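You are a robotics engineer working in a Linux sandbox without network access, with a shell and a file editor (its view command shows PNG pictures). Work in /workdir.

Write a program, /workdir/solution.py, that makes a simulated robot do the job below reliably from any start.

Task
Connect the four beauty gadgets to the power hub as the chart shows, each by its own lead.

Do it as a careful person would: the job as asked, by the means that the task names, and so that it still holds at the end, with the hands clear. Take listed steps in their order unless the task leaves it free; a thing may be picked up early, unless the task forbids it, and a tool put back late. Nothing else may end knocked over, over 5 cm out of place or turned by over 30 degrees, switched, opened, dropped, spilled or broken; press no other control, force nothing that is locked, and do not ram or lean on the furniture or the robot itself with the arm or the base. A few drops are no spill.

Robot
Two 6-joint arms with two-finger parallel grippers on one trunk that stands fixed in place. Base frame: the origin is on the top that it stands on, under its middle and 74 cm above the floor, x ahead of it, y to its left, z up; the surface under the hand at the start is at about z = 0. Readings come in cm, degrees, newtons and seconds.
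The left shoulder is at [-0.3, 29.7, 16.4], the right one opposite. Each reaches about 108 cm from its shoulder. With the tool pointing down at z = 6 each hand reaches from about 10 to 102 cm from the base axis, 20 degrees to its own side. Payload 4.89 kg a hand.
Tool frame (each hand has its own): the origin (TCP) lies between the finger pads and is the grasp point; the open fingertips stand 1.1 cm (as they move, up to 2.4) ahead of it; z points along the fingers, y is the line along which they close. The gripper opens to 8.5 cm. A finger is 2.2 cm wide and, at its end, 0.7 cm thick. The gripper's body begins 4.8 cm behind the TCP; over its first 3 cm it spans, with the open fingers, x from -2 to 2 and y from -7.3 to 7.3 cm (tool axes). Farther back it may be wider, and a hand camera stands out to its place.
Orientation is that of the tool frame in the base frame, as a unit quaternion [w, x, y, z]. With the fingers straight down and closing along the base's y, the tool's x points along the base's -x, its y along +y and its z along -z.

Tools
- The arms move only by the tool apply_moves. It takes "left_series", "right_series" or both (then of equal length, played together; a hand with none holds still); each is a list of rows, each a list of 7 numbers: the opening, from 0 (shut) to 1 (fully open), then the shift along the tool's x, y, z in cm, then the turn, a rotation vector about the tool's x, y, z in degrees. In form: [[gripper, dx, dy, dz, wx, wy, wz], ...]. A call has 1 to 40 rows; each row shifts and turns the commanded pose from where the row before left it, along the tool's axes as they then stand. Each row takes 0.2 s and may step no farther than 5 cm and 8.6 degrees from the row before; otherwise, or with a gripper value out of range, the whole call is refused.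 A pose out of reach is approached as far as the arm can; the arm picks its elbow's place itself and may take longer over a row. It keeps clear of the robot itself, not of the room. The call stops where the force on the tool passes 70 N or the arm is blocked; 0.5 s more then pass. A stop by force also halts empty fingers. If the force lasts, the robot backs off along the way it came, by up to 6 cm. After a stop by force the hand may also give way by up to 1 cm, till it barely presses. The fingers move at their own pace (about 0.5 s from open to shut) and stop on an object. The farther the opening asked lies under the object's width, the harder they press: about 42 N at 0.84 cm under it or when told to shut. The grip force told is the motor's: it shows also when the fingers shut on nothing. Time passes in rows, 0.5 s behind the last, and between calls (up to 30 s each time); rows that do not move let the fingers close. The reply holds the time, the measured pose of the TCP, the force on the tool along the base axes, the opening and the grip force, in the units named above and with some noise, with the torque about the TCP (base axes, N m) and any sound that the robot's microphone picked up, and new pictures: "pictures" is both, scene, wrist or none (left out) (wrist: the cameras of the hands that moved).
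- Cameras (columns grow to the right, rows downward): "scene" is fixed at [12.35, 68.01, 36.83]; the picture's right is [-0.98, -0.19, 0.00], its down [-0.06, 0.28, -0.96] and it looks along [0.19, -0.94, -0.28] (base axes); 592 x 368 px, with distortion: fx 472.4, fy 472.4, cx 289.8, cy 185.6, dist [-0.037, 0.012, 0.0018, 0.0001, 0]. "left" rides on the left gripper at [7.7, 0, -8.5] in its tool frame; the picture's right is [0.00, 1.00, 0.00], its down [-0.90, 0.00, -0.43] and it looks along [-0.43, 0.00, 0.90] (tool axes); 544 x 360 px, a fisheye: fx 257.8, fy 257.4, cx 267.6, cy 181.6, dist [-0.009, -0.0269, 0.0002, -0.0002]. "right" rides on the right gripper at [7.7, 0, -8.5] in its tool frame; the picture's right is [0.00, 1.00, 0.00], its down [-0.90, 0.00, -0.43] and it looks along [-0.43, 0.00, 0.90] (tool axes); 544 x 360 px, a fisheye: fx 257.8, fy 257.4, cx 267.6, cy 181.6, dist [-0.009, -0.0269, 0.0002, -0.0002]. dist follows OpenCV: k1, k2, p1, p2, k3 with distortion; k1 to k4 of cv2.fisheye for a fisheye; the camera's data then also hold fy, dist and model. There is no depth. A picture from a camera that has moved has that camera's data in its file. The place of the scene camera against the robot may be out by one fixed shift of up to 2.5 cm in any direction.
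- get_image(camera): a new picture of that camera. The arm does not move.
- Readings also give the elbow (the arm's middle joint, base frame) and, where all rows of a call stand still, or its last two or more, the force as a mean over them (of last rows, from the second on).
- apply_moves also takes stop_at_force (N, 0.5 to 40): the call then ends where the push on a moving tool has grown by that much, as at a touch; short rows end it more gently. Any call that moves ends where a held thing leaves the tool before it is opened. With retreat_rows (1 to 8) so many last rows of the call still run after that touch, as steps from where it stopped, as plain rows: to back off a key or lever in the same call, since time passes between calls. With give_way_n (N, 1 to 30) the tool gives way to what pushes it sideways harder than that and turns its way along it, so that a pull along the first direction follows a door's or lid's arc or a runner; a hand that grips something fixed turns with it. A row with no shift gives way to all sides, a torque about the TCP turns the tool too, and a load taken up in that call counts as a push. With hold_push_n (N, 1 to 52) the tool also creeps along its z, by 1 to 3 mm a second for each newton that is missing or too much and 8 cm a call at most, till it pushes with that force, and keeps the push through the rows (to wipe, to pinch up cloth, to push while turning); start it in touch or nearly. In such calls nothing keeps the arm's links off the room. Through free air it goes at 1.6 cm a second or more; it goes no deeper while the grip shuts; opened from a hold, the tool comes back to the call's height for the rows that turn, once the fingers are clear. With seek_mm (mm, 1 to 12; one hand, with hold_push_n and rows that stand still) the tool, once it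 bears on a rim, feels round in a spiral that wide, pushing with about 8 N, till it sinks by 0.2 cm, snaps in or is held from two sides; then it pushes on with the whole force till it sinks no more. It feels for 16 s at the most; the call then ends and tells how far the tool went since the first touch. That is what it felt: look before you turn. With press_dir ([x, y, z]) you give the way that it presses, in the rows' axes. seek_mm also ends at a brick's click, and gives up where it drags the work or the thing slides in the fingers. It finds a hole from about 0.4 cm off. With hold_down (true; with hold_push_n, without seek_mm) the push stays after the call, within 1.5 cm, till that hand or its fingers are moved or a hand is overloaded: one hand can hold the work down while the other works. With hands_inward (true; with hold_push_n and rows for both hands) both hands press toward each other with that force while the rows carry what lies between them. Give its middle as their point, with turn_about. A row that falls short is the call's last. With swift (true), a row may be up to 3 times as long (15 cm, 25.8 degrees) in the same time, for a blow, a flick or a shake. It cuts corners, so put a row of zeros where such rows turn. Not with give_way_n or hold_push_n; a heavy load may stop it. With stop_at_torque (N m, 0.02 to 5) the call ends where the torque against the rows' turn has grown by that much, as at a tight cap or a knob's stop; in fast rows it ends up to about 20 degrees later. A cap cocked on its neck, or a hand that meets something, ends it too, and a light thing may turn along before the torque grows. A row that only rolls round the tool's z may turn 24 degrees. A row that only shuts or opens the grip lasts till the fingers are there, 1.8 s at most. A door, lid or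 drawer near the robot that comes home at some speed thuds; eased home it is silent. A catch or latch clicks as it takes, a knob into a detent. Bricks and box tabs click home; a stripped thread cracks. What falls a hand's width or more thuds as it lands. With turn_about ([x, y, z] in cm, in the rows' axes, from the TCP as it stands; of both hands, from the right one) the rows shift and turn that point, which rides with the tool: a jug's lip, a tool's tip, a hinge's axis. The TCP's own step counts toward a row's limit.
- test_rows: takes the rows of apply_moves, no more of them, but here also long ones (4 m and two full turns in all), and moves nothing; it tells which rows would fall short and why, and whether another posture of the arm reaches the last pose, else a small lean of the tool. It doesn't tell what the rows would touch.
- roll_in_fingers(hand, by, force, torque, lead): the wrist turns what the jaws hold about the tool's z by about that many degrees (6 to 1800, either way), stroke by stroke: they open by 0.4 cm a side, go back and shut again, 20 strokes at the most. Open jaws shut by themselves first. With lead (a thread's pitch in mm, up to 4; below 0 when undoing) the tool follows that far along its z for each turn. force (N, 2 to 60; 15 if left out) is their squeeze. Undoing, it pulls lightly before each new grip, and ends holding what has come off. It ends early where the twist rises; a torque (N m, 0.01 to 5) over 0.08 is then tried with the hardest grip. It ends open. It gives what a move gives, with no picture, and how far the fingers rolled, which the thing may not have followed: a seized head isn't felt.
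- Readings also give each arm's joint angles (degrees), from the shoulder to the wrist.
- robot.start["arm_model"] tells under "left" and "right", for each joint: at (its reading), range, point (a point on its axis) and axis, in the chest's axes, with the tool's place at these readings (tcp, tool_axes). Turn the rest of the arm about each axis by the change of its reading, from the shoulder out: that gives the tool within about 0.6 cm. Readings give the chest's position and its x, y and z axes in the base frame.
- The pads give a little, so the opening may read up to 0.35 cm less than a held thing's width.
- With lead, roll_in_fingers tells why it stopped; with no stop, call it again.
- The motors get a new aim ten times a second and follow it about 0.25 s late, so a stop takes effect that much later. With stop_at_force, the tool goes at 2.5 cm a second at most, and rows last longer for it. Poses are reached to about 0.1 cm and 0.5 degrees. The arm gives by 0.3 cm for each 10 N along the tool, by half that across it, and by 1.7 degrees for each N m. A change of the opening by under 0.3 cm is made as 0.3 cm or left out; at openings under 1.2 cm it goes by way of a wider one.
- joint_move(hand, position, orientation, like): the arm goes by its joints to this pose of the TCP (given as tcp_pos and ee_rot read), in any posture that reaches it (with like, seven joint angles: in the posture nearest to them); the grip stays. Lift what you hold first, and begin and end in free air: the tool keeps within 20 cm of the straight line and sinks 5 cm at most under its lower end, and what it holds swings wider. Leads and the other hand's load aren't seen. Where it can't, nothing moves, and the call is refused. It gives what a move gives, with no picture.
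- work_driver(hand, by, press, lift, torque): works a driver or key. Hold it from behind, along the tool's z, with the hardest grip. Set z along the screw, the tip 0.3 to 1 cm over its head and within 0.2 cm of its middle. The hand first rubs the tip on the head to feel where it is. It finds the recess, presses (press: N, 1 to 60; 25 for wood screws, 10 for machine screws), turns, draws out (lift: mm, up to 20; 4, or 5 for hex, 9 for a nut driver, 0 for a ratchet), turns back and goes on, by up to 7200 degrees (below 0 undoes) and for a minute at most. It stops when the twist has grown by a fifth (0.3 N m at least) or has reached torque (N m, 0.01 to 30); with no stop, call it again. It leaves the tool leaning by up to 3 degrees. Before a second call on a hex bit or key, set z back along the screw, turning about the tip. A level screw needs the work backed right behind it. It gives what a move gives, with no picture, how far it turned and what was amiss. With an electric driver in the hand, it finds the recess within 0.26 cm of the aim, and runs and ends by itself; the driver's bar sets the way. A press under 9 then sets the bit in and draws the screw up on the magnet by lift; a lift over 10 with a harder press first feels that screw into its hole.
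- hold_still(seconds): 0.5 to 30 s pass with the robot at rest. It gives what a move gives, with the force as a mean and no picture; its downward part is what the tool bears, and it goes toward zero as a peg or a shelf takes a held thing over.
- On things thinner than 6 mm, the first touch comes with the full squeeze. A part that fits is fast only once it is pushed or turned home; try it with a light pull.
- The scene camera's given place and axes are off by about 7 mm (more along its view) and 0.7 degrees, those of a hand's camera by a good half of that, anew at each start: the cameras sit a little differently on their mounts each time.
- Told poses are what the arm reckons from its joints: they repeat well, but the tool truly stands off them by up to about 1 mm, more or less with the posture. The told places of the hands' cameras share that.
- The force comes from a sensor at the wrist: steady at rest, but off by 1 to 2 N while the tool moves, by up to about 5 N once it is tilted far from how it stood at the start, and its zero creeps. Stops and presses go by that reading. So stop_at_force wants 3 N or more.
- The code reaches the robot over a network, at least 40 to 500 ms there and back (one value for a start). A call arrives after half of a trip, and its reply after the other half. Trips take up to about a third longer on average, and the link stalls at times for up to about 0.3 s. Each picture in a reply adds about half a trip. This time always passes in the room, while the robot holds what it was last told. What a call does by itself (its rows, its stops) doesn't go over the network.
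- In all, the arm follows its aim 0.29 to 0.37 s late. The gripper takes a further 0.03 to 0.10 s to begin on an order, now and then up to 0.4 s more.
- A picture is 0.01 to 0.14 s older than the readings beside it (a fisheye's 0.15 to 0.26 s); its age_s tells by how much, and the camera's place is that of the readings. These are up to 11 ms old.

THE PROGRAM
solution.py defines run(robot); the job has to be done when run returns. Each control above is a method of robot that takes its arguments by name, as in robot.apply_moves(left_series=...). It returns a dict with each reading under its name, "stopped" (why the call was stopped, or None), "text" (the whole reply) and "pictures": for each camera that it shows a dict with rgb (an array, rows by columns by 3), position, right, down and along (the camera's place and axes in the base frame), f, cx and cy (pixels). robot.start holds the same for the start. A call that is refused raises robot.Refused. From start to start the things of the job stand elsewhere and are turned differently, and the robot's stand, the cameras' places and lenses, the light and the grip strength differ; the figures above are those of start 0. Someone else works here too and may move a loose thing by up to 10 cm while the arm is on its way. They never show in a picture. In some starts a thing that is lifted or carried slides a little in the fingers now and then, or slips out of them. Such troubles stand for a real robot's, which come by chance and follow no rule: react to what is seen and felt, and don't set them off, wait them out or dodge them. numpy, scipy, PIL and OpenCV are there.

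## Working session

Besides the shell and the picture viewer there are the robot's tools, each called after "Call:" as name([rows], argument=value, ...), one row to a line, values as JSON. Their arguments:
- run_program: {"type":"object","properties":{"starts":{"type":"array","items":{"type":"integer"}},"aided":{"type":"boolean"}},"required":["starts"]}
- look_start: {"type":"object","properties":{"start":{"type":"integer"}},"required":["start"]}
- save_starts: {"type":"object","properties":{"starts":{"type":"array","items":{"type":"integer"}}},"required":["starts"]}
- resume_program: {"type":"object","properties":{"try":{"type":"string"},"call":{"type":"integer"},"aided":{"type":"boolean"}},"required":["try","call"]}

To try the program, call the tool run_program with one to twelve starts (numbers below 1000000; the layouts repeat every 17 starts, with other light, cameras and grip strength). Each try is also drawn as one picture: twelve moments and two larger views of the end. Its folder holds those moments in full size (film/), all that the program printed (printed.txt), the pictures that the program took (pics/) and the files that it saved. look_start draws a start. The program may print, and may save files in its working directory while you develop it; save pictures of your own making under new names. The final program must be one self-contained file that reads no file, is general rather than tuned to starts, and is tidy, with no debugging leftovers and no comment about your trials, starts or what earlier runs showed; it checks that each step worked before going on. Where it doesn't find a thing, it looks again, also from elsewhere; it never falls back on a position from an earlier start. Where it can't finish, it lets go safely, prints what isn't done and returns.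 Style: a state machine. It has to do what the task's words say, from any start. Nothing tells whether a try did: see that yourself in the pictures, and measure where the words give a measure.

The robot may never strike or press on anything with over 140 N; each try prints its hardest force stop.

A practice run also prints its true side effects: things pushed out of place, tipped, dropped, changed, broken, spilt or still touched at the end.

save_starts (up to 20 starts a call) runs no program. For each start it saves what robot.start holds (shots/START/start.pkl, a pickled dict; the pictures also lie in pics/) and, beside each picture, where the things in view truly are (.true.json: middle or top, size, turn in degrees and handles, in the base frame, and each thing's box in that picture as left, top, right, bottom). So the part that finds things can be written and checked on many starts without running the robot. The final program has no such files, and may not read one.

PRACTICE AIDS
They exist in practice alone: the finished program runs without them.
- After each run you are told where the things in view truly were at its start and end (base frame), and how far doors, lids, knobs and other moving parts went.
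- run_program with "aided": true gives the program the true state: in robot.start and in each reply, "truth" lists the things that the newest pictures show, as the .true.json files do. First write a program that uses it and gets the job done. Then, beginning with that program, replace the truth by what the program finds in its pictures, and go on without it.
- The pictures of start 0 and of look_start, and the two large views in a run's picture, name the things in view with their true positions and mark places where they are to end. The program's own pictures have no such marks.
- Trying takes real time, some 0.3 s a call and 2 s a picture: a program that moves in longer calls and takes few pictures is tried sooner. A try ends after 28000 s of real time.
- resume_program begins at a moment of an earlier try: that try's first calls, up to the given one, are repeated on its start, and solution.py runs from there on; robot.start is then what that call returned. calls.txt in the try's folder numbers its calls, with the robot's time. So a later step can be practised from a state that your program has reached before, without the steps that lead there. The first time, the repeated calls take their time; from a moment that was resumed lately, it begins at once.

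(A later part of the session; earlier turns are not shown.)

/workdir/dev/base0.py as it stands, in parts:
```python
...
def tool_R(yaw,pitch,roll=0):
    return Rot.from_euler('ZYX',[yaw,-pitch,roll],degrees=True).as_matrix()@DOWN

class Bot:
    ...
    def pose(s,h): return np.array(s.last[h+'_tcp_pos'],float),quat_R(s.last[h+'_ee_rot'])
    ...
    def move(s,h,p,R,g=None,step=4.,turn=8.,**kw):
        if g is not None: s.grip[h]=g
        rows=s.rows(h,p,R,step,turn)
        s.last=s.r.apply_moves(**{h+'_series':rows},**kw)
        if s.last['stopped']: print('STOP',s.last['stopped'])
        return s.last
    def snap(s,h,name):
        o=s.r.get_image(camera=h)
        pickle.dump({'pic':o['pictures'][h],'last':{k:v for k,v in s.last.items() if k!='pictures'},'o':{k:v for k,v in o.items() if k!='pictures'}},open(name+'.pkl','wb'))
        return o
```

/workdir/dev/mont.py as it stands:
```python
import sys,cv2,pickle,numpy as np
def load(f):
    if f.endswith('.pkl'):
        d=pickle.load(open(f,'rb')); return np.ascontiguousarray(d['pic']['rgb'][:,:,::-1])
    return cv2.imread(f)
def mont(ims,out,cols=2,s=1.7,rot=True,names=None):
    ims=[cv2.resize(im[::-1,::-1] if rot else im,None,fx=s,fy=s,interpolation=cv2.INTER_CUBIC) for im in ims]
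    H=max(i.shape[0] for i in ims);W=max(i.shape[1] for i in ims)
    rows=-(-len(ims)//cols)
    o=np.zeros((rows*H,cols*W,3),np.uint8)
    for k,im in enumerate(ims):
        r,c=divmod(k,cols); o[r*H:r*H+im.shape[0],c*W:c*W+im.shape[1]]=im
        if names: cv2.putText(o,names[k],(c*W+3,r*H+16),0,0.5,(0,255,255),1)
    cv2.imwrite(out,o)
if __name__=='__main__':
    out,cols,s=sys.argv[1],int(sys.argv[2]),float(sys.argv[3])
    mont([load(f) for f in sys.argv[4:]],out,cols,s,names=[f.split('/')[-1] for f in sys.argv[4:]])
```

View /workdir/view/a.png

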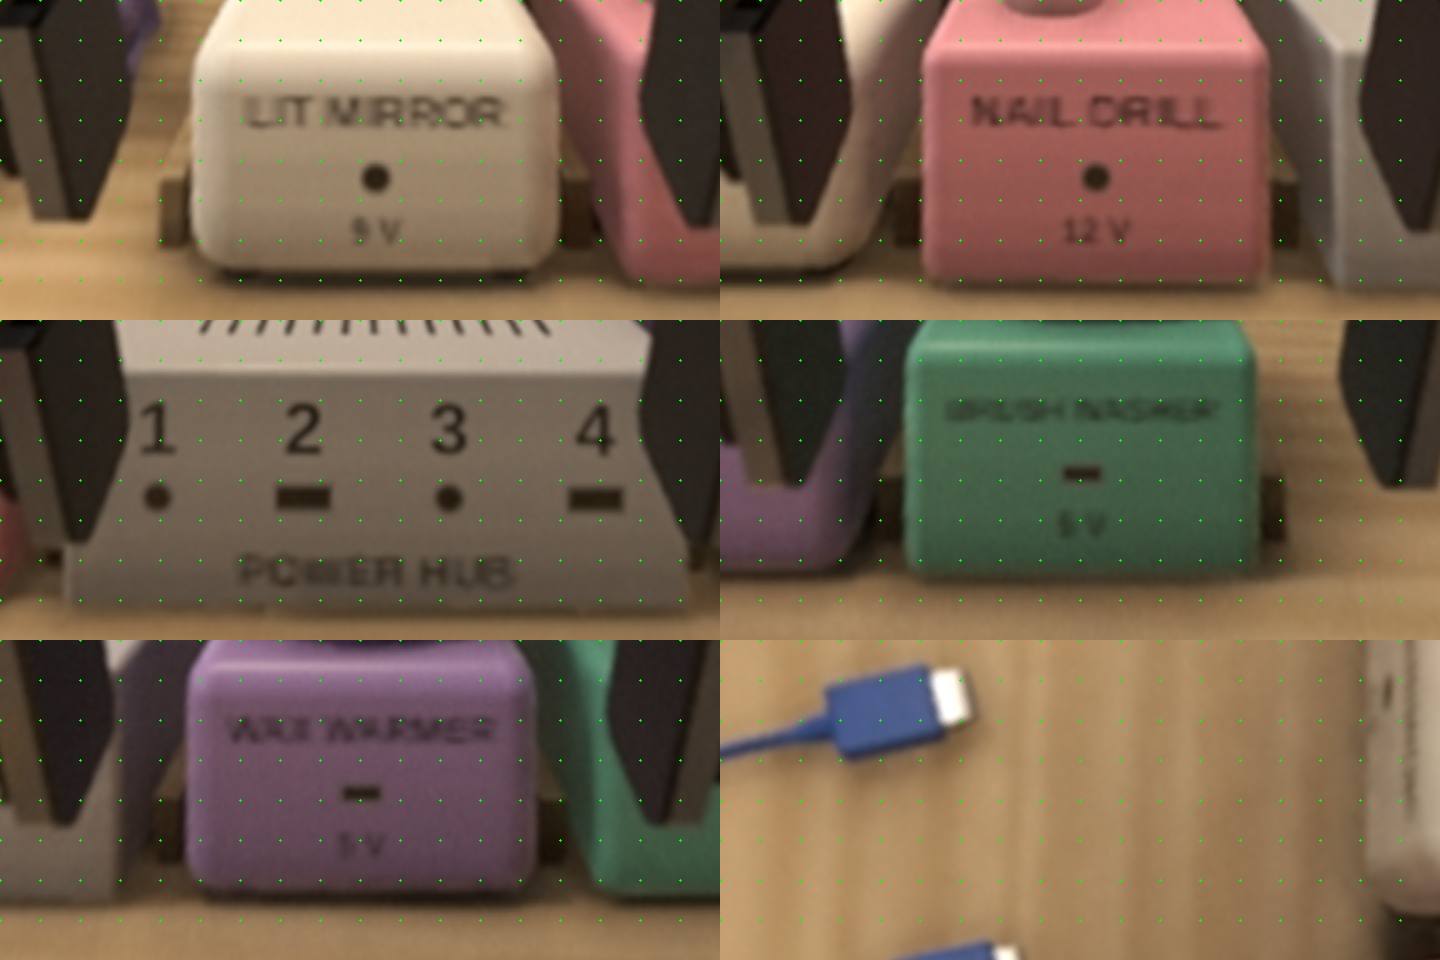

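```bash
cd /workdir; cat dev/base0.py > solution.py; cat >> solution.py <<'EOF'
def brief(o,h):
    extra=[l for l in o['text'].split('\n') if not any(l.startswith(p) for p in ('time_s','left_','right_','chest','left joints','right joints'))]
    print(o['time_s'],o[h+'_tcp_pos'],o[h+'_ee_rot'],o[h+'_wrist_force'],o[h+'_moment'],o[h+'_width'],o[h+'_grasp_force'],o['stopped'],extra)
PITCH=20
def tcp_for(point,R,ahead):
    return np.array(point)-R[:,2]*ahead
def run(robot):
    b=Bot(robot)
    b.move('left',[30,10,30],tool_R(0,0))
    b.move('right',[36,-36,30],tool_R(0,0))
    b.move('right',[40,-36,12],tool_R(75,20))
    h='left'
    for k,(c,yaw,w,sock,hz) in enumerate([((31.1,-5.7),6,1.2,(42.5,-3.1,2.8),0.6),((30.3,1.1),6,1.2,(42.5,15.8,2.8),0.6)]):
        if k==1:
            b.move(h,[32,3,25],tool_R(0,0)); o=b.snap(h,'over')
            ps=[t for t in o['truth'] if t['name']=='red plug'] if isinstance(o['truth'],list) else o['truth']
            print(ps)
            t=min(ps,key=lambda t:t['centre'][2]); c=t['centre'][:2]; yaw=t['yaw']+90
        R=tool_R(yaw,PITCH); d=np.array([np.cos(np.radians(yaw)),np.sin(np.radians(yaw)),0])
        tip=np.array([c[0],c[1],0.45])+d*0.1
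        g=(w+1.2)/8.5
        b.move(h,tcp_for(tip,R,2.4)+[0,0,4],R,g=g); brief(b.last,h); b.snap(h,f'pre{k}')
        b.move(h,tcp_for(tip,R,2.4)+[0,0,1],R); brief(b.last,h)
        b.move(h,tcp_for(tip,R,2.4)+[0,0,-0.6],R,step=0.1,stop_at_force=4); brief(b.last,h)
        b.move(h,tcp_for(tip,R,2.4)+[0,0,0.0],R); brief(b.last,h)
        b.last=robot.apply_moves(left_series=[[0,0,0,0,0,0,0]]*3); b.grip[h]=0; brief(b.last,h); b.snap(h,f'grip{k}')
        p,Rg=b.pose(h)
        body=np.array([c[0],c[1],hz])+d*2.3   # metal tip
        loc=Rg.T@(body-p); print('tip in tool',loc)
        b.move(h,p+[0,0,4],R); brief(b.last,h); b.snap(h,f'lift{k}')
        R=tool_R(0,PITCH)
        b.move(h,np.array(sock)+[-1,0,0]-R@loc,R); brief(b.last,h)
        b.move(h,np.array(sock)+[-0.3,0,0]-R@loc,R); brief(b.last,h); b.snap(h,f'at{k}'); b.snap('right',f'side{k}')
        pd=R.T@np.array([1,0,0])
        b.last=robot.apply_moves(left_series=[[0,0,0,0,0,0,0]]*5,hold_push_n=40,seek_mm=4,press_dir=[float(v) for v in pd]); brief(b.last,h)
        b.snap(h,f'in{k}'); b.snap('right',f'sidein{k}')
        p,Rg=b.pose(h); print('tip at',p+Rg@loc)
        b.last=robot.apply_moves(left_series=[[g,0,0,0,0,0,0]]*3); b.grip[h]=g; brief(b.last,h)
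        b.move(h,p-R[:,2]*6,R); b.snap(h,f'done{k}')
EOF
```

```text
(no output)
```

Call:
run_program(starts=[0], aided=true)

```text
start 0: the program ran to its end; ended at 72 s after 43 calls; force stops 0; side effects: brush washer is still touched; picture: runs/004_start0/film.png
truly, at the start (base frame, cm): red lead middle [20.2, -3.4, 0.2]; red plug middle [31.1, -5.7, 0.6], turned -84.0 degrees; red plug middle [30.3, 1.1, 0.6], turned -84.0 degrees; blue lead middle [21.2, 10.3, 0.2]; blue plug middle [30.6, 16.0, 0.5], turned -77.0 degrees; blue plug middle [32.0, 9.4, 0.5], turned -77.0 degrees; black lead middle [21.9, -31.9, 0.2]; black plug middle [32.9, -31.5, 0.6], turned -70.0 degrees; black plug middle [30.6, -25.1, 0.6], turned -70.0 degrees; yellow lead middle [22.6, -18.0, 0.2]; yellow plug middle [32.8, -13.7, 0.5], turned -85.0 degrees; yellow plug middle [33.2, -20.5, 0.5], turned -85.0 degrees; brush washer middle [47.5, -33.0, 7.1], turned -90.0 degrees; nail drill middle [47.5, 5.2, 9.4], turned -90.0 degrees; lit mirror middle [47.5, 15.8, 10.5], turned -90.0 degrees; wax warmer middle [47.5, -22.4, 6.3], turned -90.0 degrees
truly, at the end (base frame, cm): red lead middle [31.5, 6.3, 1.5]; red plug middle [41.2, -3.1, 3.0], turned -90.0 degrees; red plug middle [40.8, 15.9, 2.8], turned -91.0 degrees; blue lead middle [21.2, 10.3, 0.2]; blue plug middle [30.6, 16.0, 0.5], turned -77.0 degrees; blue plug middle [32.0, 9.4, 0.5], turned -77.0 degrees; black lead middle [21.9, -31.9, 0.2]; black plug middle [32.9, -31.5, 0.6], turned -70.0 degrees; black plug middle [30.6, -25.1, 0.6], turned -70.0 degrees; yellow lead middle [22.6, -18.0, 0.2]; yellow plug middle [32.8, -13.7, 0.5], turned -85.0 degrees; yellow plug middle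 [33.2, -20.5, 0.5], turned -85.0 degrees; brush washer middle [47.5, -33.0, 7.1], turned -90.0 degrees; lit mirror middle [47.6, 15.9, 10.5], turned -90.0 degrees; nail drill middle [47.5, 5.2, 9.4], turned -90.0 degrees; wax warmer middle [47.5, -22.4, 6.3], turned -90.0 degrees
0.03, -0.01] 1.16 42.0 stopped in row 5 (left hand): it sank and bears again, or is held from two sides; the commanded pose is now the measured one ['the left tool went since the first touch: [1.56, 0.02, 0.47]', 'heard: snap', 'stopped in row 5 (left hand): it sank and bears again, or is held from two sides; the commanded pose is now the measured one']
tip at [43.79114917 -3.07806104  2.75399293]
30.3 [41.1, -3.16, 5.28] [0.09, 0.002, 0.996, 0.015] [-0.1, -0.2, -0.2] [0.02, -0.04, 0.01] 2.4 0.0 None []
[{'name': 'red plug', 'centre': [41.2, -3.1, 3.0], 'size': [1.2, 1.2, 4.6], 'yaw': -90.0, 'tilt': 88, 'foot_top_z': [2.4, 3.7]}, {'name': 'red plug', 'centre': [30.3, 1.2, 0.6], 'size': [1.2, 1.2, 4.6], 'yaw': -84.0, 'tilt': 90, 'foot_top_z': [-0.1, 1.2]}]
36.1 [29.54, 1.13, 6.73] [0.172, -0.053, 0.984, 0.01] [0.9, 0.1, -0.6] [0.01, 0.07, 0.01] 2.4 0.0 None []
37.6 [29.58, 1.09, 3.71] [0.172, -0.052, 0.984, 0.009] [-0.3, 0.3, -0.2] [-0.03, -0.07, -0.01] 2.4 0.1 None []
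STOP stopped in row 14 (left hand): the force on the tool changed by as much as was asked; the commanded pose now lies on the row's line, as far along as the tool got
41.1 [29.59, 1.07, 2.59] [0.172, -0.052, 0.984, 0.009] [0.6, 0.2, 0.4] [-0.02, 0.05, 0.0] 2.4 0.1 stopped in row 14 (left hand): the force on the tool changed by as much as was asked; the commanded pose now lies on the row's line, as far along as the tool got ["stopped in row 14 (left hand): the force on the tool changed by as much as was asked; the commanded pose now lies on the row's line, as far along as the tool got"]
42.2 [29.56, 1.19, 2.68] [0.176, -0.053, 0.983, 0.01] [0.9, -0.1, -0.3] [0.02, 0.07, 0.02] 2.4 0.0 None []
43.9 [29.57, 1.19, 2.69] [0.176, -0.053, 0.983, 0.01] [0.9, 0.3, 0.1] [-0.03, 0.09, 0.0] 1.12 42.4 None []
tip in tool [-2.11349438 -0.07811098  3.01040745]
45.4 [29.59, 1.17, 6.73] [0.172, -0.051, 0.984, 0.007] [0.2, 0.6, -0.7] [-0.06, -0.02, -0.03] 1.12 41.4 None []
47.6 [38.49, 15.89, 4.94] [0.175, 0.002, 0.984, 0.001] [1.0, 0.6, -0.5] [-0.07, 0.08, -0.04] 1.12 41.2 None []
48.8 [39.18, 15.87, 4.83] [0.171, -0.003, 0.985, 0.002] [0.2, 0.8, -0.3] [-0.11, 0.0, -0.04] 1.12 41.9 None []
67.3 [40.2, 16.04, 4.91] [0.169, -0.003, 0.985, -0.029] [-9.4, -3.2, 0.2] [-0.07, 0.2, -0.11] 1.12 41.5 None ['the left tool went since the first touch: [0.67, 0.15, 0.02]']
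tip at [43.19552513 15.82624763  2.78475838]
70.5 [40.2, 16.04, 4.91] [0.169, -0.003, 0.985, -0.03] [0.4, 0.0, -0.4] [0.0, 0.01, -0.01] 2.4 0.1 None []
```

```bash
cd /workdir; R=runs/004_start0; head -12 $R/printed.txt | cut -c1-330; python3 dev/mont.py view/a.png 3 1.15 $R/{grip0,lift0,at0,side0,in0,sidein0,done0,over,at1,in1,sidein1,done1}.pkl
```

```text
9.2 [30.28, -5.68, 6.72] [0.174, -0.048, 0.983, 0.01] [0.7, -0.5, 0.2] [0.07, 0.08, 0.04] 2.44 0.2 None []
10.7 [30.45, -5.8, 3.8] [0.175, -0.053, 0.983, 0.01] [0.5, -0.1, -0.7] [0.01, 0.0, 0.01] 2.44 0.1 None []
STOP stopped in row 14 (left hand): the force on the tool changed by as much as was asked; the commanded pose now lies on the row's line, as far along as the tool got
14.2 [30.38, -5.87, 2.6] [0.175, -0.053, 0.983, 0.01] [1.0, -0.1, 0.0] [0.05, 0.07, 0.02] 2.44 0.2 stopped in row 14 (left hand): the force on the tool changed by as much as was asked; the commanded pose now lies on the row's line, as far along as the tool got ["stopped in row 14 (left hand): the force on the tool changed by as 
15.3 [30.34, -5.76, 2.66] [0.171, -0.049, 0.984, 0.008] [0.1, 0.4, -0.2] [-0.05, -0.02, -0.02] 2.44 0.1 None []
17.0 [30.34, -5.77, 2.66] [0.171, -0.049, 0.984, 0.008] [0.2, 0.0, -0.3] [0.02, -0.01, 0.0] 1.16 41.7 None []
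tip in tool [-2.18873801  0.0087579   2.97253359]
18.5 [30.34, -5.74, 6.65] [0.174, -0.053, 0.983, 0.006] [0.8, 0.3, -1.2] [-0.03, 0.03, -0.02] 1.16 41.5 None []
20.3 [38.42, -3.06, 4.91] [0.173, 0.001, 0.985, 0.001] [0.3, 0.2, -0.2] [-0.02, 0.02, -0.01] 1.16 41.7 None []
21.4 [39.19, -3.19, 4.76] [0.173, 0.001, 0.985, 0.001] [0.3, 0.2, -0.6] [-0.03, -0.01, -0.01] 1.16 41.6 None []
27.9 [41.11, -3.16, 5.29] [0.089, 0.002, 0.996, 0.015] [-2.1, -0.6, 0.0] [-0.06, 0.03, -0.01] 1.16 42.0 stopped in row 5 (left hand): it sank and bears again, or is held from two sides; the commanded pose is now the measured one ['the left tool went since the first touch: [1.56, 0.02, 0.47]', 'heard: snap', 'stopped in row 5 (le
tip at [43.79114917 -3.07806104  2.75399293]
```

View /workdir/view/a.png

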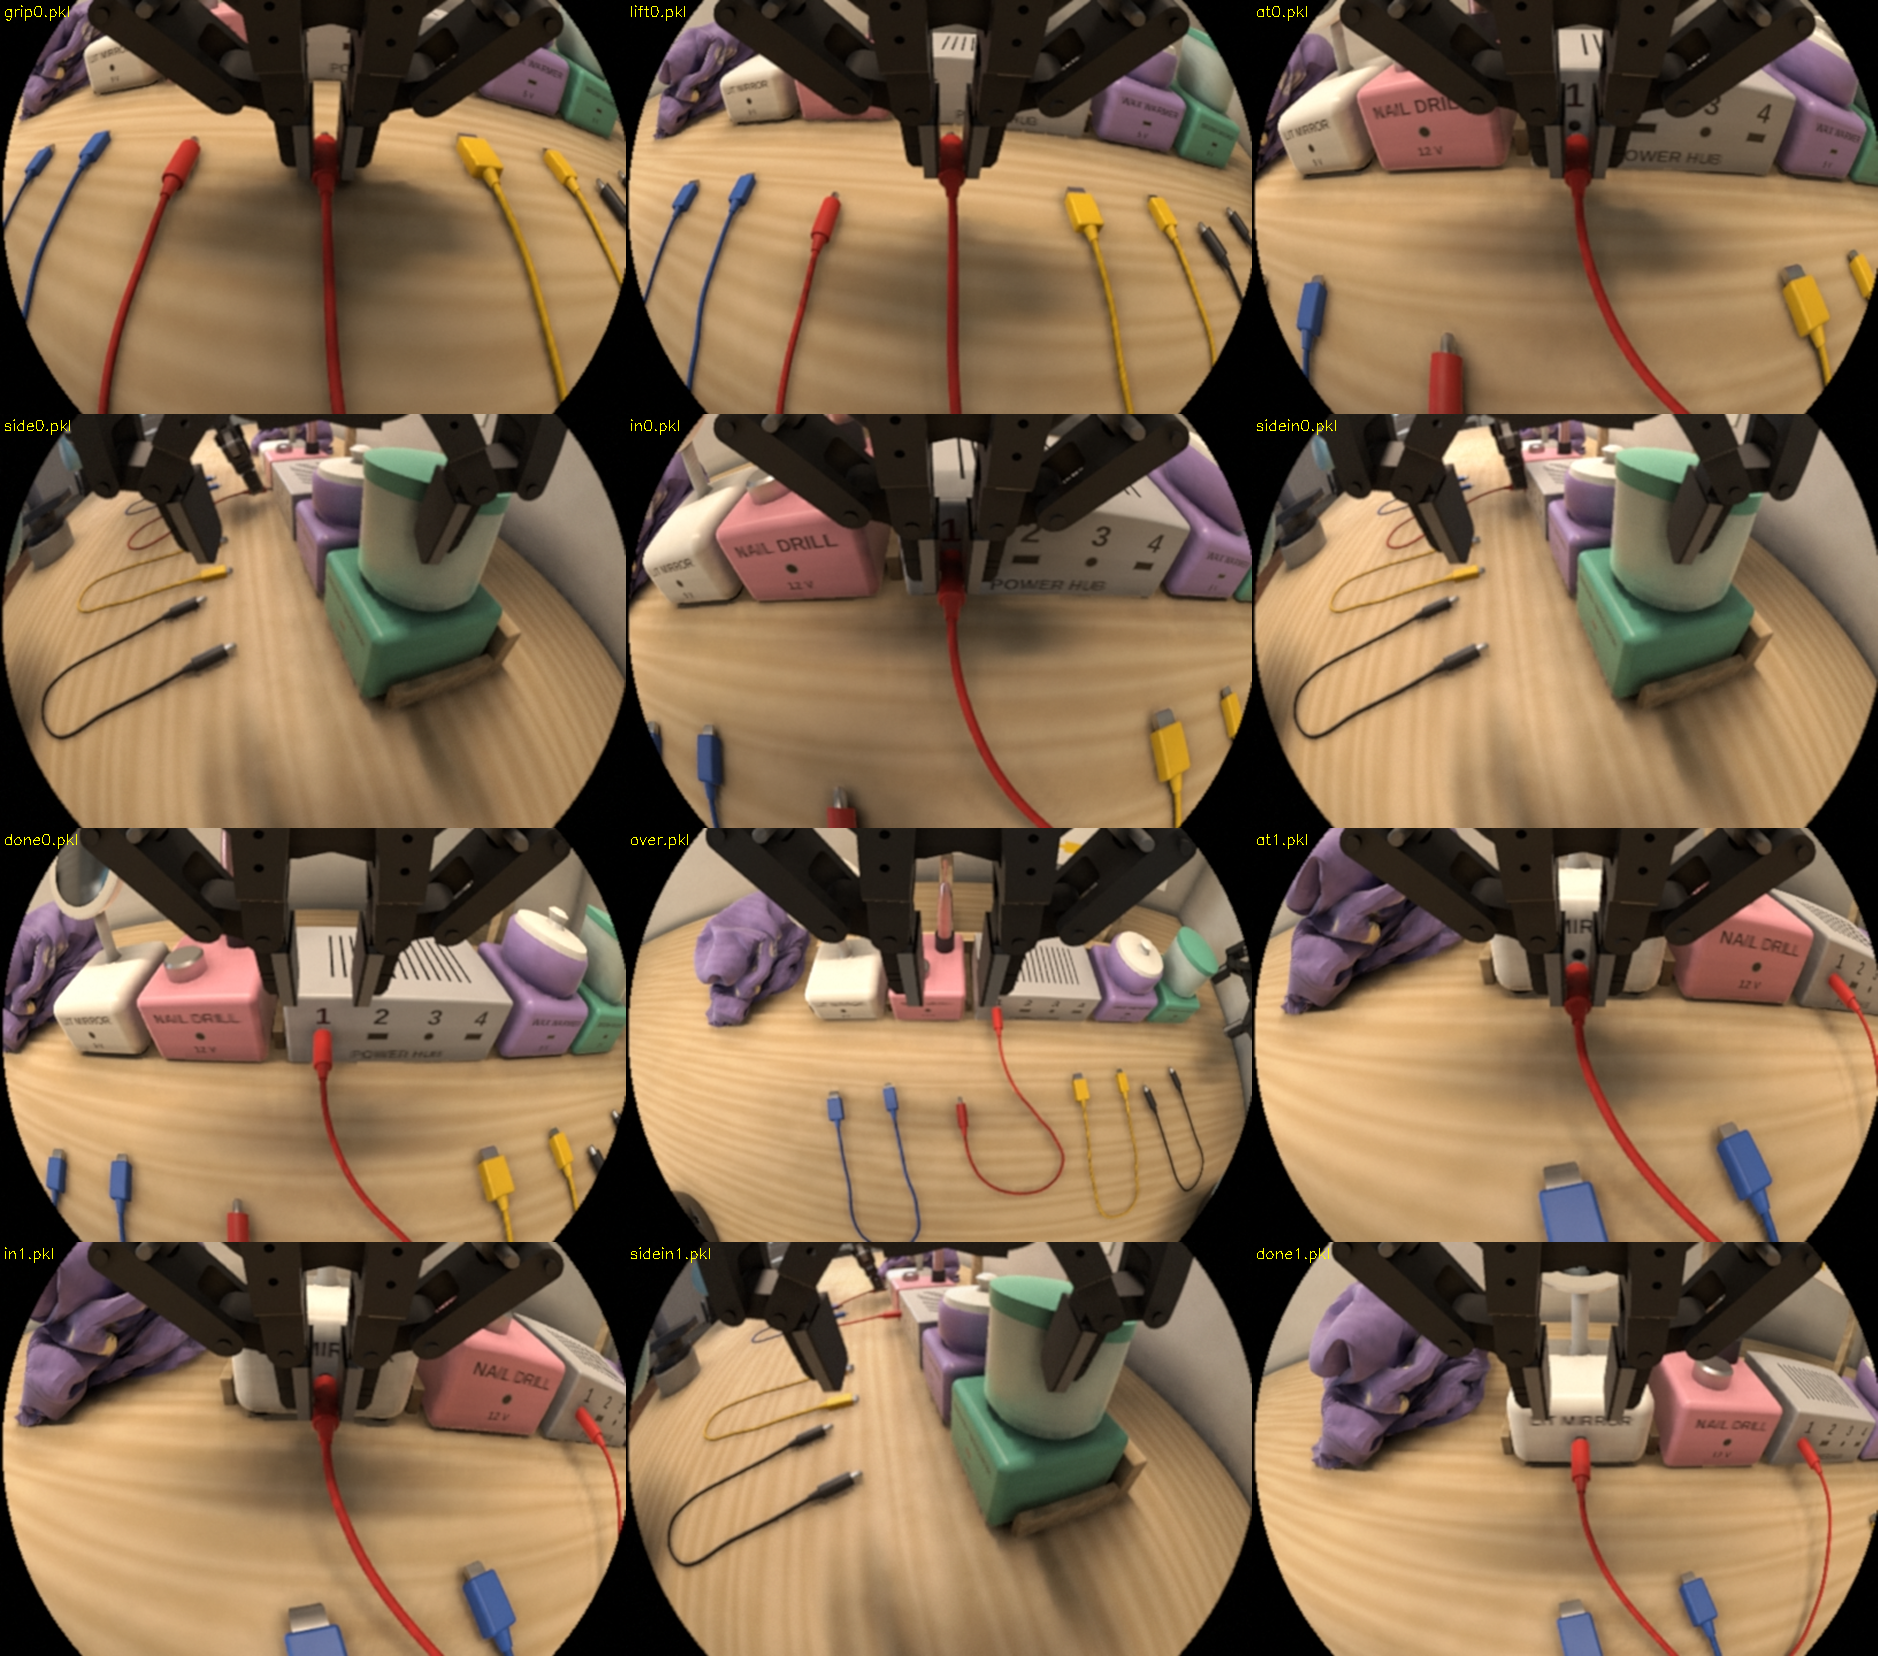

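```bash
cd /workdir; cat dev/base0.py > solution.py; cat >> solution.py <<'EOF'
def run(robot):
    b=Bot(robot)
    h='left'
    b.move('left',[30,10,30],tool_R(0,0))
    b.move(h,[36,-5,8],tool_R(0,20))
    p0,R0=b.pose(h); c=np.zeros(3)
    def step(d,n=1,still=0,**kw):
        nonlocal c
        d=np.array(d,float); c=c+d
        b.last=robot.apply_moves(left_series=[[1,*map(float,R0.T@d/n),0,0,0]]*n+[[1,0,0,0,0,0,0]]*still,**kw)
        p,R=b.pose(h)
        print(d,n,still,'err',np.round(p-p0-c,2),np.round(np.degrees(Rot.from_matrix(R@R0.T).as_rotvec()),2),b.last['time_s'],b.last['left_wrist_force'])
    for i in range(3): step([0,0,0])
    for d in ([0.05,0,0],)*4+([0,0.05,0],)*4+([0,-0.05,0],)*4+([0,0,0.05],)*4+([0,0,-0.05],)*4: step(d)
    for d in ([1,0,0],[-1,0,0])*3: step(d)
    for d in ([1,0,0],[-1,0,0])*3: step(d,5)
    for d in ([1,0,0],[-1,0,0])*2: step(d,5,4)
    for d in ([0.2,0,0],)*8: step(d,1)
    for d in ([0,0,0],)*2: step(d,1)
    for d in ([1,0,0],[-1,0,0])*2: step(d,5,0,stop_at_force=10)
EOF
```

```text
(no output)
```

Call:
run_program(starts=[0])

```text
start 0: the program ran to its end; ended at 77 s after 55 calls; force stops 0; side effects: none; picture: runs/005_start0/film.png
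truly, at the start (base frame, cm): red lead middle [20.2, -3.4, 0.2]; red plug middle [31.1, -5.7, 0.6], turned -84.0 degrees; red plug middle [30.3, 1.1, 0.6], turned -84.0 degrees; blue lead middle [21.2, 10.3, 0.2]; blue plug middle [30.6, 16.0, 0.5], turned -77.0 degrees; blue plug middle [32.0, 9.4, 0.5], turned -77.0 degrees; black lead middle [21.9, -31.9, 0.2]; black plug middle [32.9, -31.5, 0.6], turned -70.0 degrees; black plug middle [30.6, -25.1, 0.6], turned -70.0 degrees; yellow lead middle [22.6, -18.0, 0.2]; yellow plug middle [32.8, -13.7, 0.5], turned -85.0 degrees; yellow plug middle [33.2, -20.5, 0.5], turned -85.0 degrees; brush washer middle [47.5, -33.0, 7.1], turned -90.0 degrees; nail drill middle [47.5, 5.2, 9.4], turned -90.0 degrees; lit mirror middle [47.5, 15.8, 10.5], turned -90.0 degrees; wax warmer middle [47.5, -22.4, 6.3], turned -90.0 degrees
truly, at the end (base frame, cm): red lead middle [20.2, -3.4, 0.2]; red plug middle [31.1, -5.7, 0.6], turned -84.0 degrees; red plug middle [30.3, 1.1, 0.6], turned -84.0 degrees; blue lead middle [21.2, 10.3, 0.2]; blue plug middle [30.6, 16.0, 0.5], turned -77.0 degrees; blue plug middle [32.0, 9.4, 0.5], turned -77.0 degrees; black lead middle [21.9, -31.9, 0.2]; black plug middle [32.9, -31.5, 0.6], turned -70.0 degrees; black plug middle [30.6, -25.1, 0.6], turned -70.0 degrees; yellow lead middle [22.6, -18.0, 0.2]; yellow plug middle [32.8, -13.7, 0.5], turned -85.0 degrees; yellow plug middle [33.2, -20.5, 0.5], turned -85.0 degrees; power hub middle [47.5, -8.5, 3.1], turned -90.0 degrees; nail drill middle [47.5, 5.2, 9.4], turned -90.0 degrees; wax warmer middle [47.5, -22.4, 6.3], turned -90.0 degrees; lit mirror middle [47.5, 15.8, 10.5], turned -90.0 degrees
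0.1, 0.1]
[1. 0. 0.] 1 0 err [ 0.05 -0.07 -0.03] [-0.11 -0.11 -0.02] 30.8 [0.3, -0.2, -0.5]
[-1.  0.  0.] 1 0 err [ 0.09 -0.   -0.07] [-0.11 -0.11 -0.02] 31.9 [1.0, -0.2, -0.7]
[1. 0. 0.] 1 0 err [ 0.04 -0.09 -0.02] [-0.11 -0.11 -0.02] 33.0 [0.2, 0.1, -0.5]
[-1.  0.  0.] 1 0 err [ 0.1  -0.01 -0.06] [-0.11 -0.11 -0.02] 34.1 [0.5, 0.1, -0.6]
[1. 0. 0.] 1 0 err [ 0.04 -0.06 -0.05] [-0.11 -0.11 -0.02] 35.2 [0.0, 0.4, -0.3]
[-1.  0.  0.] 1 0 err [ 0.04 -0.04  0.02] [-0.11 -0.11 -0.02] 36.3 [0.6, 0.3, -0.3]
[1. 0. 0.] 5 0 err [ 0.04 -0.06  0.03] [-0.11 -0.11 -0.02] 38.3 [0.0, 0.5, -0.9]
[-1.  0.  0.] 5 0 err [ 0.04 -0.04 -0.04] [-0.11 -0.11 -0.02] 40.2 [0.4, 0.3, -0.4]
[1. 0. 0.] 5 0 err [ 0.07 -0.04 -0.01] [-0.11 -0.11 -0.02] 42.1 [0.3, 0.1, -0.7]
[-1.  0.  0.] 5 0 err [ 0.05 -0.02 -0.05] [-0.11 -0.11 -0.02] 44.0 [0.7, 0.2, -0.4]
[1. 0. 0.] 5 0 err [ 0.03 -0.05 -0.03] [-0.11 -0.11 -0.02] 45.9 [0.1, 0.3, -0.2]
[-1.  0.  0.] 5 0 err [ 0.05 -0.    0.03] [-0.11 -0.11 -0.02] 47.8 [0.9, 0.6, -0.4]
[1. 0. 0.] 5 4 err [ 0.04 -0.03 -0.03] [-0.11 -0.11 -0.02] 50.5 [0.7, 0.8, -0.6]
[-1.  0.  0.] 5 4 err [ 0.09 -0.11 -0.06] [-0.11 -0.11 -0.02] 53.2 [0.8, 0.8, -0.2]
[1. 0. 0.] 5 4 err [ 0.02 -0.02 -0.07] [-0.11 -0.11 -0.02] 55.9 [0.5, 0.2, -0.1]
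[-1.  0.  0.] 5 4 err [ 0.02 -0.05 -0.01] [-0.11 -0.11 -0.02] 58.6 [0.6, -0.2, -0.3]
[0.2 0.  0. ] 1 0 err [ 0.04 -0.08 -0.01] [-0.11 -0.11 -0.02] 59.7 [0.3, 0.6, -0.5]
[0.2 0.  0. ] 1 0 err [ 0.05 -0.05 -0.03] [-0.11 -0.11 -0.02] 60.9 [1.1, 0.0, 0.1]
[0.2 0.  0. ] 1 0 err [ 0.03 -0.01 -0.03] [-0.11 -0.11 -0.02] 62.0 [0.4, 0.0, -0.3]
[0.2 0.  0. ] 1 0 err [ 0.05 -0.08 -0.06] [-0.11 -0.11 -0.02] 63.1 [0.3, -0.1, -0.2]
[0.2 0.  0. ] 1 0 err [ 0.04 -0.02 -0.03] [-0.11 -0.11 -0.02] 64.2 [0.0, 0.8, -0.9]
[0.2 0.  0. ] 1 0 err [ 0.07 -0.08 -0.06] [-0.11 -0.11 -0.02] 65.3 [0.3, 0.1, -0.2]
[0.2 0.  0. ] 1 0 err [ 0.06 -0.03 -0.08] [-0.11 -0.11 -0.02] 66.4 [0.4, -0.2, -0.9]
[0.2 0.  0. ] 1 0 err [ 0.09 -0.09 -0.07] [-0.11 -0.11 -0.02] 67.5 [0.2, 0.2, -0.3]
[0. 0. 0.] 1 0 err [ 0.09 -0.1  -0.07] [-0.11 -0.11 -0.02] 68.6 [0.2, 0.1, -0.4]
[0. 0. 0.] 1 0 err [ 0.09 -0.1  -0.07] [-0.11 -0.11 -0.02] 69.7 [0.1, -0.1, -0.2]
[1. 0. 0.] 5 0 err [ 0.04 -0.13 -0.07] [-0.11 -0.11 -0.02] 71.6 [0.4, 0.2, -0.6]
[-1.  0.  0.] 5 0 err [ 0.11 -0.04 -0.01] [-0.11 -0.11 -0.02] 73.5 [0.9, -0.2, -1.0]
[1. 0. 0.] 5 0 err [ 0.06 -0.05 -0.05] [-0.11 -0.11 -0.02] 75.4 [0.7, 0.7, -0.3]
[-1.  0.  0.] 5 0 err [ 0.07 -0.04 -0.04] [-0.11 -0.11 -0.02] 77.3 [0.9, 0.0, -0.2]
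```

```bash
cd /workdir; cat runs/005*/printed.txt
```

```text
[0. 0. 0.] 1 0 err [ 0.02 -0.08  0.01] [-0.09 -0.11 -0.13] 5.2 [0.9, 0.6, 0.2]
[0. 0. 0.] 1 0 err [ 0.02 -0.08  0.01] [-0.09 -0.11 -0.13] 6.3 [1.0, 0.7, 0.1]
[0. 0. 0.] 1 0 err [ 0.02 -0.08  0.01] [-0.09 -0.11 -0.13] 7.5 [0.7, 0.5, -0.3]
[0.05 0.   0.  ] 1 0 err [ 0.06 -0.06  0.  ] [-0.09 -0.11 -0.13] 8.6 [1.6, 0.5, -0.5]
[0.05 0.   0.  ] 1 0 err [ 0.01 -0.06  0.  ] [-0.09 -0.11 -0.13] 9.7 [1.1, 0.6, -0.4]
[0.05 0.   0.  ] 1 0 err [ 0.06 -0.04 -0.03] [-0.09 -0.11 -0.13] 10.8 [0.5, 0.6, -0.1]
[0.05 0.   0.  ] 1 0 err [ 0.01 -0.04 -0.03] [-0.09 -0.11 -0.13] 11.9 [0.7, 1.1, -0.2]
[0.   0.05 0.  ] 1 0 err [ 0.01 -0.09 -0.03] [-0.09 -0.11 -0.13] 13.0 [0.7, 0.6, -0.5]
[0.   0.05 0.  ] 1 0 err [ 0.07 -0.05 -0.01] [-0.11 -0.11 -0.02] 14.1 [0.7, -0.2, 0.1]
[0.   0.05 0.  ] 1 0 err [ 0.06 -0.11 -0.02] [-0.11 -0.11 -0.02] 15.2 [0.9, -0.1, -0.3]
[0.   0.05 0.  ] 1 0 err [ 0.04 -0.04 -0.02] [-0.11 -0.11 -0.02] 16.3 [1.0, -0.1, 0.1]
[ 0.   -0.05  0.  ] 1 0 err [ 0.04  0.01 -0.02] [-0.11 -0.11 -0.02] 17.4 [1.1, 0.1, 0.1]
[ 0.   -0.05  0.  ] 1 0 err [ 0.06 -0.03 -0.03] [-0.11 -0.11 -0.02] 18.6 [0.9, -0.1, -0.3]
[ 0.   -0.05  0.  ] 1 0 err [ 0.06  0.02 -0.03] [-0.11 -0.11 -0.02] 19.7 [1.0, -0.4, -0.2]
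[ 0.   -0.05  0.  ] 1 0 err [ 0.08 -0.05 -0.02] [-0.11 -0.11 -0.02] 20.8 [0.5, -0.2, 0.2]
[0.   0.   0.05] 1 0 err [ 0.07 -0.04  0.02] [-0.11 -0.11 -0.02] 21.9 [0.7, -0.2, -0.2]
[0.   0.   0.05] 1 0 err [ 0.07 -0.04 -0.04] [-0.11 -0.11 -0.02] 23.0 [0.9, -0.3, 0.2]
[0.   0.   0.05] 1 0 err [ 0.07 -0.03  0.01] [-0.11 -0.11 -0.02] 24.1 [0.5, 0.2, -0.3]
[0.   0.   0.05] 1 0 err [ 0.07 -0.03 -0.04] [-0.11 -0.11 -0.02] 25.2 [0.4, -0.2, -0.4]
[ 0.    0.   -0.05] 1 0 err [ 0.07 -0.03  0.01] [-0.11 -0.11 -0.02] 26.3 [-0.1, 0.2, -0.4]
[ 0.    0.   -0.05] 1 0 err [ 0.08 -0.04 -0.04] [-0.11 -0.11 -0.02] 27.4 [0.7, 0.0, -0.3]
[ 0.    0.   -0.05] 1 0 err [ 0.08 -0.04  0.02] [-0.11 -0.11 -0.02] 28.6 [1.2, -0.1, -0.7]
[ 0.    0.   -0.05] 1 0 err [ 0.08 -0.03 -0.05] [-0.11 -0.11 -0.02] 29.7 [0.7, -0.1, 0.1]
[1. 0. 0.] 1 0 err [ 0.05 -0.07 -0.03] [-0.11 -0.11 -0.02] 30.8 [0.3, -0.2, -0.5]
[-1.  0.  0.] 1 0 err [ 0.09 -0.   -0.07] [-0.11 -0.11 -0.02] 31.9 [1.0, -0.2, -0.7]
[1. 0. 0.] 1 0 err [ 0.04 -0.09 -0.02] [-0.11 -0.11 -0.02] 33.0 [0.2, 0.1, -0.5]
[-1.  0.  0.] 1 0 err [ 0.1  -0.01 -0.06] [-0.11 -0.11 -0.02] 34.1 [0.5, 0.1, -0.6]
[1. 0. 0.] 1 0 err [ 0.04 -0.06 -0.05] [-0.11 -0.11 -0.02] 35.2 [0.0, 0.4, -0.3]
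[-1.  0.  0.] 1 0 err [ 0.04 -0.04  0.02] [-0.11 -0.11 -0.02] 36.3 [0.6, 0.3, -0.3]
[1. 0. 0.] 5 0 err [ 0.04 -0.06  0.03] [-0.11 -0.11 -0.02] 38.3 [0.0, 0.5, -0.9]
[-1.  0.  0.] 5 0 err [ 0.04 -0.04 -0.04] [-0.11 -0.11 -0.02] 40.2 [0.4, 0.3, -0.4]
[1. 0. 0.] 5 0 err [ 0.07 -0.04 -0.01] [-0.11 -0.11 -0.02] 42.1 [0.3, 0.1, -0.7]
[-1.  0.  0.] 5 0 err [ 0.05 -0.02 -0.05] [-0.11 -0.11 -0.02] 44.0 [0.7, 0.2, -0.4]
[1. 0. 0.] 5 0 err [ 0.03 -0.05 -0.03] [-0.11 -0.11 -0.02] 45.9 [0.1, 0.3, -0.2]
[-1.  0.  0.] 5 0 err [ 0.05 -0.    0.03] [-0.11 -0.11 -0.02] 47.8 [0.9, 0.6, -0.4]
[1. 0. 0.] 5 4 err [ 0.04 -0.03 -0.03] [-0.11 -0.11 -0.02] 50.5 [0.7, 0.8, -0.6]
[-1.  0.  0.] 5 4 err [ 0.09 -0.11 -0.06] [-0.11 -0.11 -0.02] 53.2 [0.8, 0.8, -0.2]
[1. 0. 0.] 5 4 err [ 0.02 -0.02 -0.07] [-0.11 -0.11 -0.02] 55.9 [0.5, 0.2, -0.1]
[-1.  0.  0.] 5 4 err [ 0.02 -0.05 -0.01] [-0.11 -0.11 -0.02] 58.6 [0.6, -0.2, -0.3]
[0.2 0.  0. ] 1 0 err [ 0.04 -0.08 -0.01] [-0.11 -0.11 -0.02] 59.7 [0.3, 0.6, -0.5]
[0.2 0.  0. ] 1 0 err [ 0.05 -0.05 -0.03] [-0.11 -0.11 -0.02] 60.9 [1.1, 0.0, 0.1]
[0.2 0.  0. ] 1 0 err [ 0.03 -0.01 -0.03] [-0.11 -0.11 -0.02] 62.0 [0.4, 0.0, -0.3]
[0.2 0.  0. ] 1 0 err [ 0.05 -0.08 -0.06] [-0.11 -0.11 -0.02] 63.1 [0.3, -0.1, -0.2]
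[0.2 0.  0. ] 1 0 err [ 0.04 -0.02 -0.03] [-0.11 -0.11 -0.02] 64.2 [0.0, 0.8, -0.9]
[0.2 0.  0. ] 1 0 err [ 0.07 -0.08 -0.06] [-0.11 -0.11 -0.02] 65.3 [0.3, 0.1, -0.2]
[0.2 0.  0. ] 1 0 err [ 0.06 -0.03 -0.08] [-0.11 -0.11 -0.02] 66.4 [0.4, -0.2, -0.9]
[0.2 0.  0. ] 1 0 err [ 0.09 -0.09 -0.07] [-0.11 -0.11 -0.02] 67.5 [0.2, 0.2, -0.3]
[0. 0. 0.] 1 0 err [ 0.09 -0.1  -0.07] [-0.11 -0.11 -0.02] 68.6 [0.2, 0.1, -0.4]
[0. 0. 0.] 1 0 err [ 0.09 -0.1  -0.07] [-0.11 -0.11 -0.02] 69.7 [0.1, -0.1, -0.2]
[1. 0. 0.] 5 0 err [ 0.04 -0.13 -0.07] [-0.11 -0.11 -0.02] 71.6 [0.4, 0.2, -0.6]
[-1.  0.  0.] 5 0 err [ 0.11 -0.04 -0.01] [-0.11 -0.11 -0.02] 73.5 [0.9, -0.2, -1.0]
[1. 0. 0.] 5 0 err [ 0.06 -0.05 -0.05] [-0.11 -0.11 -0.02] 75.4 [0.7, 0.7, -0.3]
[-1.  0.  0.] 5 0 err [ 0.07 -0.04 -0.04] [-0.11 -0.11 -0.02] 77.3 [0.9, 0.0, -0.2]
```

```bash
cd /workdir; cat > dev/base1.py <<'EOF'
import numpy as np, cv2, pickle, time
from scipy.spatial.transform import Rotation as Rot

def quat_R(q): return Rot.from_quat([q[1],q[2],q[3],q[0]]).as_matrix()
DOWN=np.array([[-1,0,0],[0,1,0],[0,0,-1.]])
def tool_R(yaw,pitch,roll=0):
    return Rot.from_euler('ZYX',[yaw,-pitch,roll],degrees=True).as_matrix()@DOWN
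def extra(o): return [l[:90] for l in o['text'].split('\n') if not any(l.startswith(p) for p in ('time_s','left_','right_','chest','left joints','right joints','stopped in'))]
class Hand:
    def __init__(s,robot,name):
        s.r=robot; s.h=name; s.g=1.; s.o=robot.start; s.p,s.R=s.meas()
    def meas(s): return np.array(s.o[s.h+'_tcp_pos'],float),quat_R(s.o[s.h+'_ee_rot'])
    def force(s): return np.array(s.o[s.h+'_wrist_force'])
    def move(s,p,R=None,g=None,step=4.,turn=8.,free=True,still=0,**kw):
        if g is not None: s.g=g
        if R is None: R=s.R
        p=np.array(p,float); p0,R0=s.p,s.R
        rv=Rot.from_matrix(R0.T@R).as_rotvec()
        n=int(max(1,np.ceil(np.linalg.norm(p-p0)/step),np.ceil(np.degrees(np.linalg.norm(rv))/turn)))
        rows=[];Rk=R0
        for k in range(n):
            rows.append([s.g,*map(float,Rk.T@(p-p0)/n),*map(float,np.degrees(rv)/n)])
            Rk=Rk@Rot.from_rotvec(rv/n).as_matrix()
        rows+=[[s.g,0,0,0,0,0,0]]*still
        s.o=s.r.apply_moves(**{s.h+'_series':rows},**kw)
        pm,Rm=s.meas()
        if s.o['stopped'] and "row's line" in s.o['stopped']:
            d=(p-p0)/max(1e-9,np.linalg.norm(p-p0)); s.p=p0+d*((pm-p0)@d); s.R=R
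        elif s.o['stopped'] or 'out of reach' in s.o['text']: s.p,s.R=pm,Rm; print('RESYNC',s.o['stopped'],extra(s.o))
        elif free:
            s.p=p+0.3*(pm-p); s.R=R@Rot.from_rotvec(0.3*Rot.from_matrix(R.T@Rm).as_rotvec()).as_matrix()
        else: s.p,s.R=p,R
        return s.o
    def snap(s,name):
        o=s.r.get_image(camera=s.h)
        pickle.dump({'pic':o['pictures'][s.h],'last':{k:v for k,v in s.o.items() if k!='pictures'},'o':{k:v for k,v in o.items() if k!='pictures'}},open(name+'.pkl','wb'))
        return o
EOF
cat dev/base1.py > solution.py; cat >> solution.py <<'EOF'
PITCH=20
def run(robot):
    L=Hand(robot,'left'); Rr=Hand(robot,'right')
    L.move([30,10,30],tool_R(0,0))
    Rr.move([36,-55,30],tool_R(0,0))
    for k,(c,yaw,w,sock,hz,half) in enumerate([((31.1,-5.7),6,1.2,(42.5,-3.1,2.8),0.6,2.3),((32.8,-13.7),5,1.8,(42.5,-13.9,2.8),0.5,2.25),((32.0,9.4),13,1.4,(42.5,-22.4,2.8),0.45,2.1)]):
        R=tool_R(yaw,PITCH); d=np.array([np.cos(np.radians(yaw)),np.sin(np.radians(yaw)),0])
        tip=np.array([c[0],c[1],0.42])+d*0.0
        g=(w+1.2)/8.5
        L.move(tip-R[:,2]*2.4+[0,0,8],R,g=g)
        L.move(tip-R[:,2]*2.4+[0,0,1],R)
        L.move(tip-R[:,2]*2.4,R)
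        L.move(L.p,g=0,still=2,free=False); L.snap(f'grip{k}')
        p,Rg=L.meas()
        loc=Rg.T@(np.array([c[0],c[1],hz])+d*half-p); print('tip in tool',loc, L.o['left_width'])
        L.move(p+[0,0,5],R)
        R=tool_R(0,PITCH); S=np.array(sock)-R@loc
        L.move(S+[-4,0,2],R); L.move(S+[-1,0,0],R); L.snap(f'at{k}')
        for off in [(0,dy,0) for dy in np.arange(-0.25,0.26,0.05)]+[(0,0,dz) for dz in np.arange(-0.3,0.31,0.05)]:
            L.move(S+off+[-0.3,0,0],R); a=L.meas(); t0=a[0]+a[1]@loc-sock
            L.move(S+off+[0.5,0,0],R,step=0.1,stop_at_force=4,free=False); a=L.meas(); t1=a[0]+a[1]@loc-sock
            print(k,np.round(off,2),np.round(t0,2),np.round(t1,2),L.force(),bool(L.o['stopped']),extra(L.o))
            L.move(S+off+[-0.3,0,0],R)
        L.snap(f'after{k}')
        L.move(S+[-0.3,0,0],R)
        for x in np.arange(0,1.9,0.1):
            L.move(S+[x,0,0],R,free=False,still=2); a=L.meas(); t1=a[0]+a[1]@loc-sock
            print(' push',round(x,2),np.round(t1,2),L.force(),L.o['left_moment'],extra(L.o))
            if L.force()[0]<-45: break
        L.snap(f'in{k}')
        p,_=L.meas()
        L.move(p,R,free=False); L.move(p,g=g,still=2); L.move(p-R[:,2]*6,R); o=L.snap(f'done{k}')
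        print([t for t in o['truth'] if 'plug' in t['name'] and t['centre'][2]>1])
EOF
```

```text
(no output)
```

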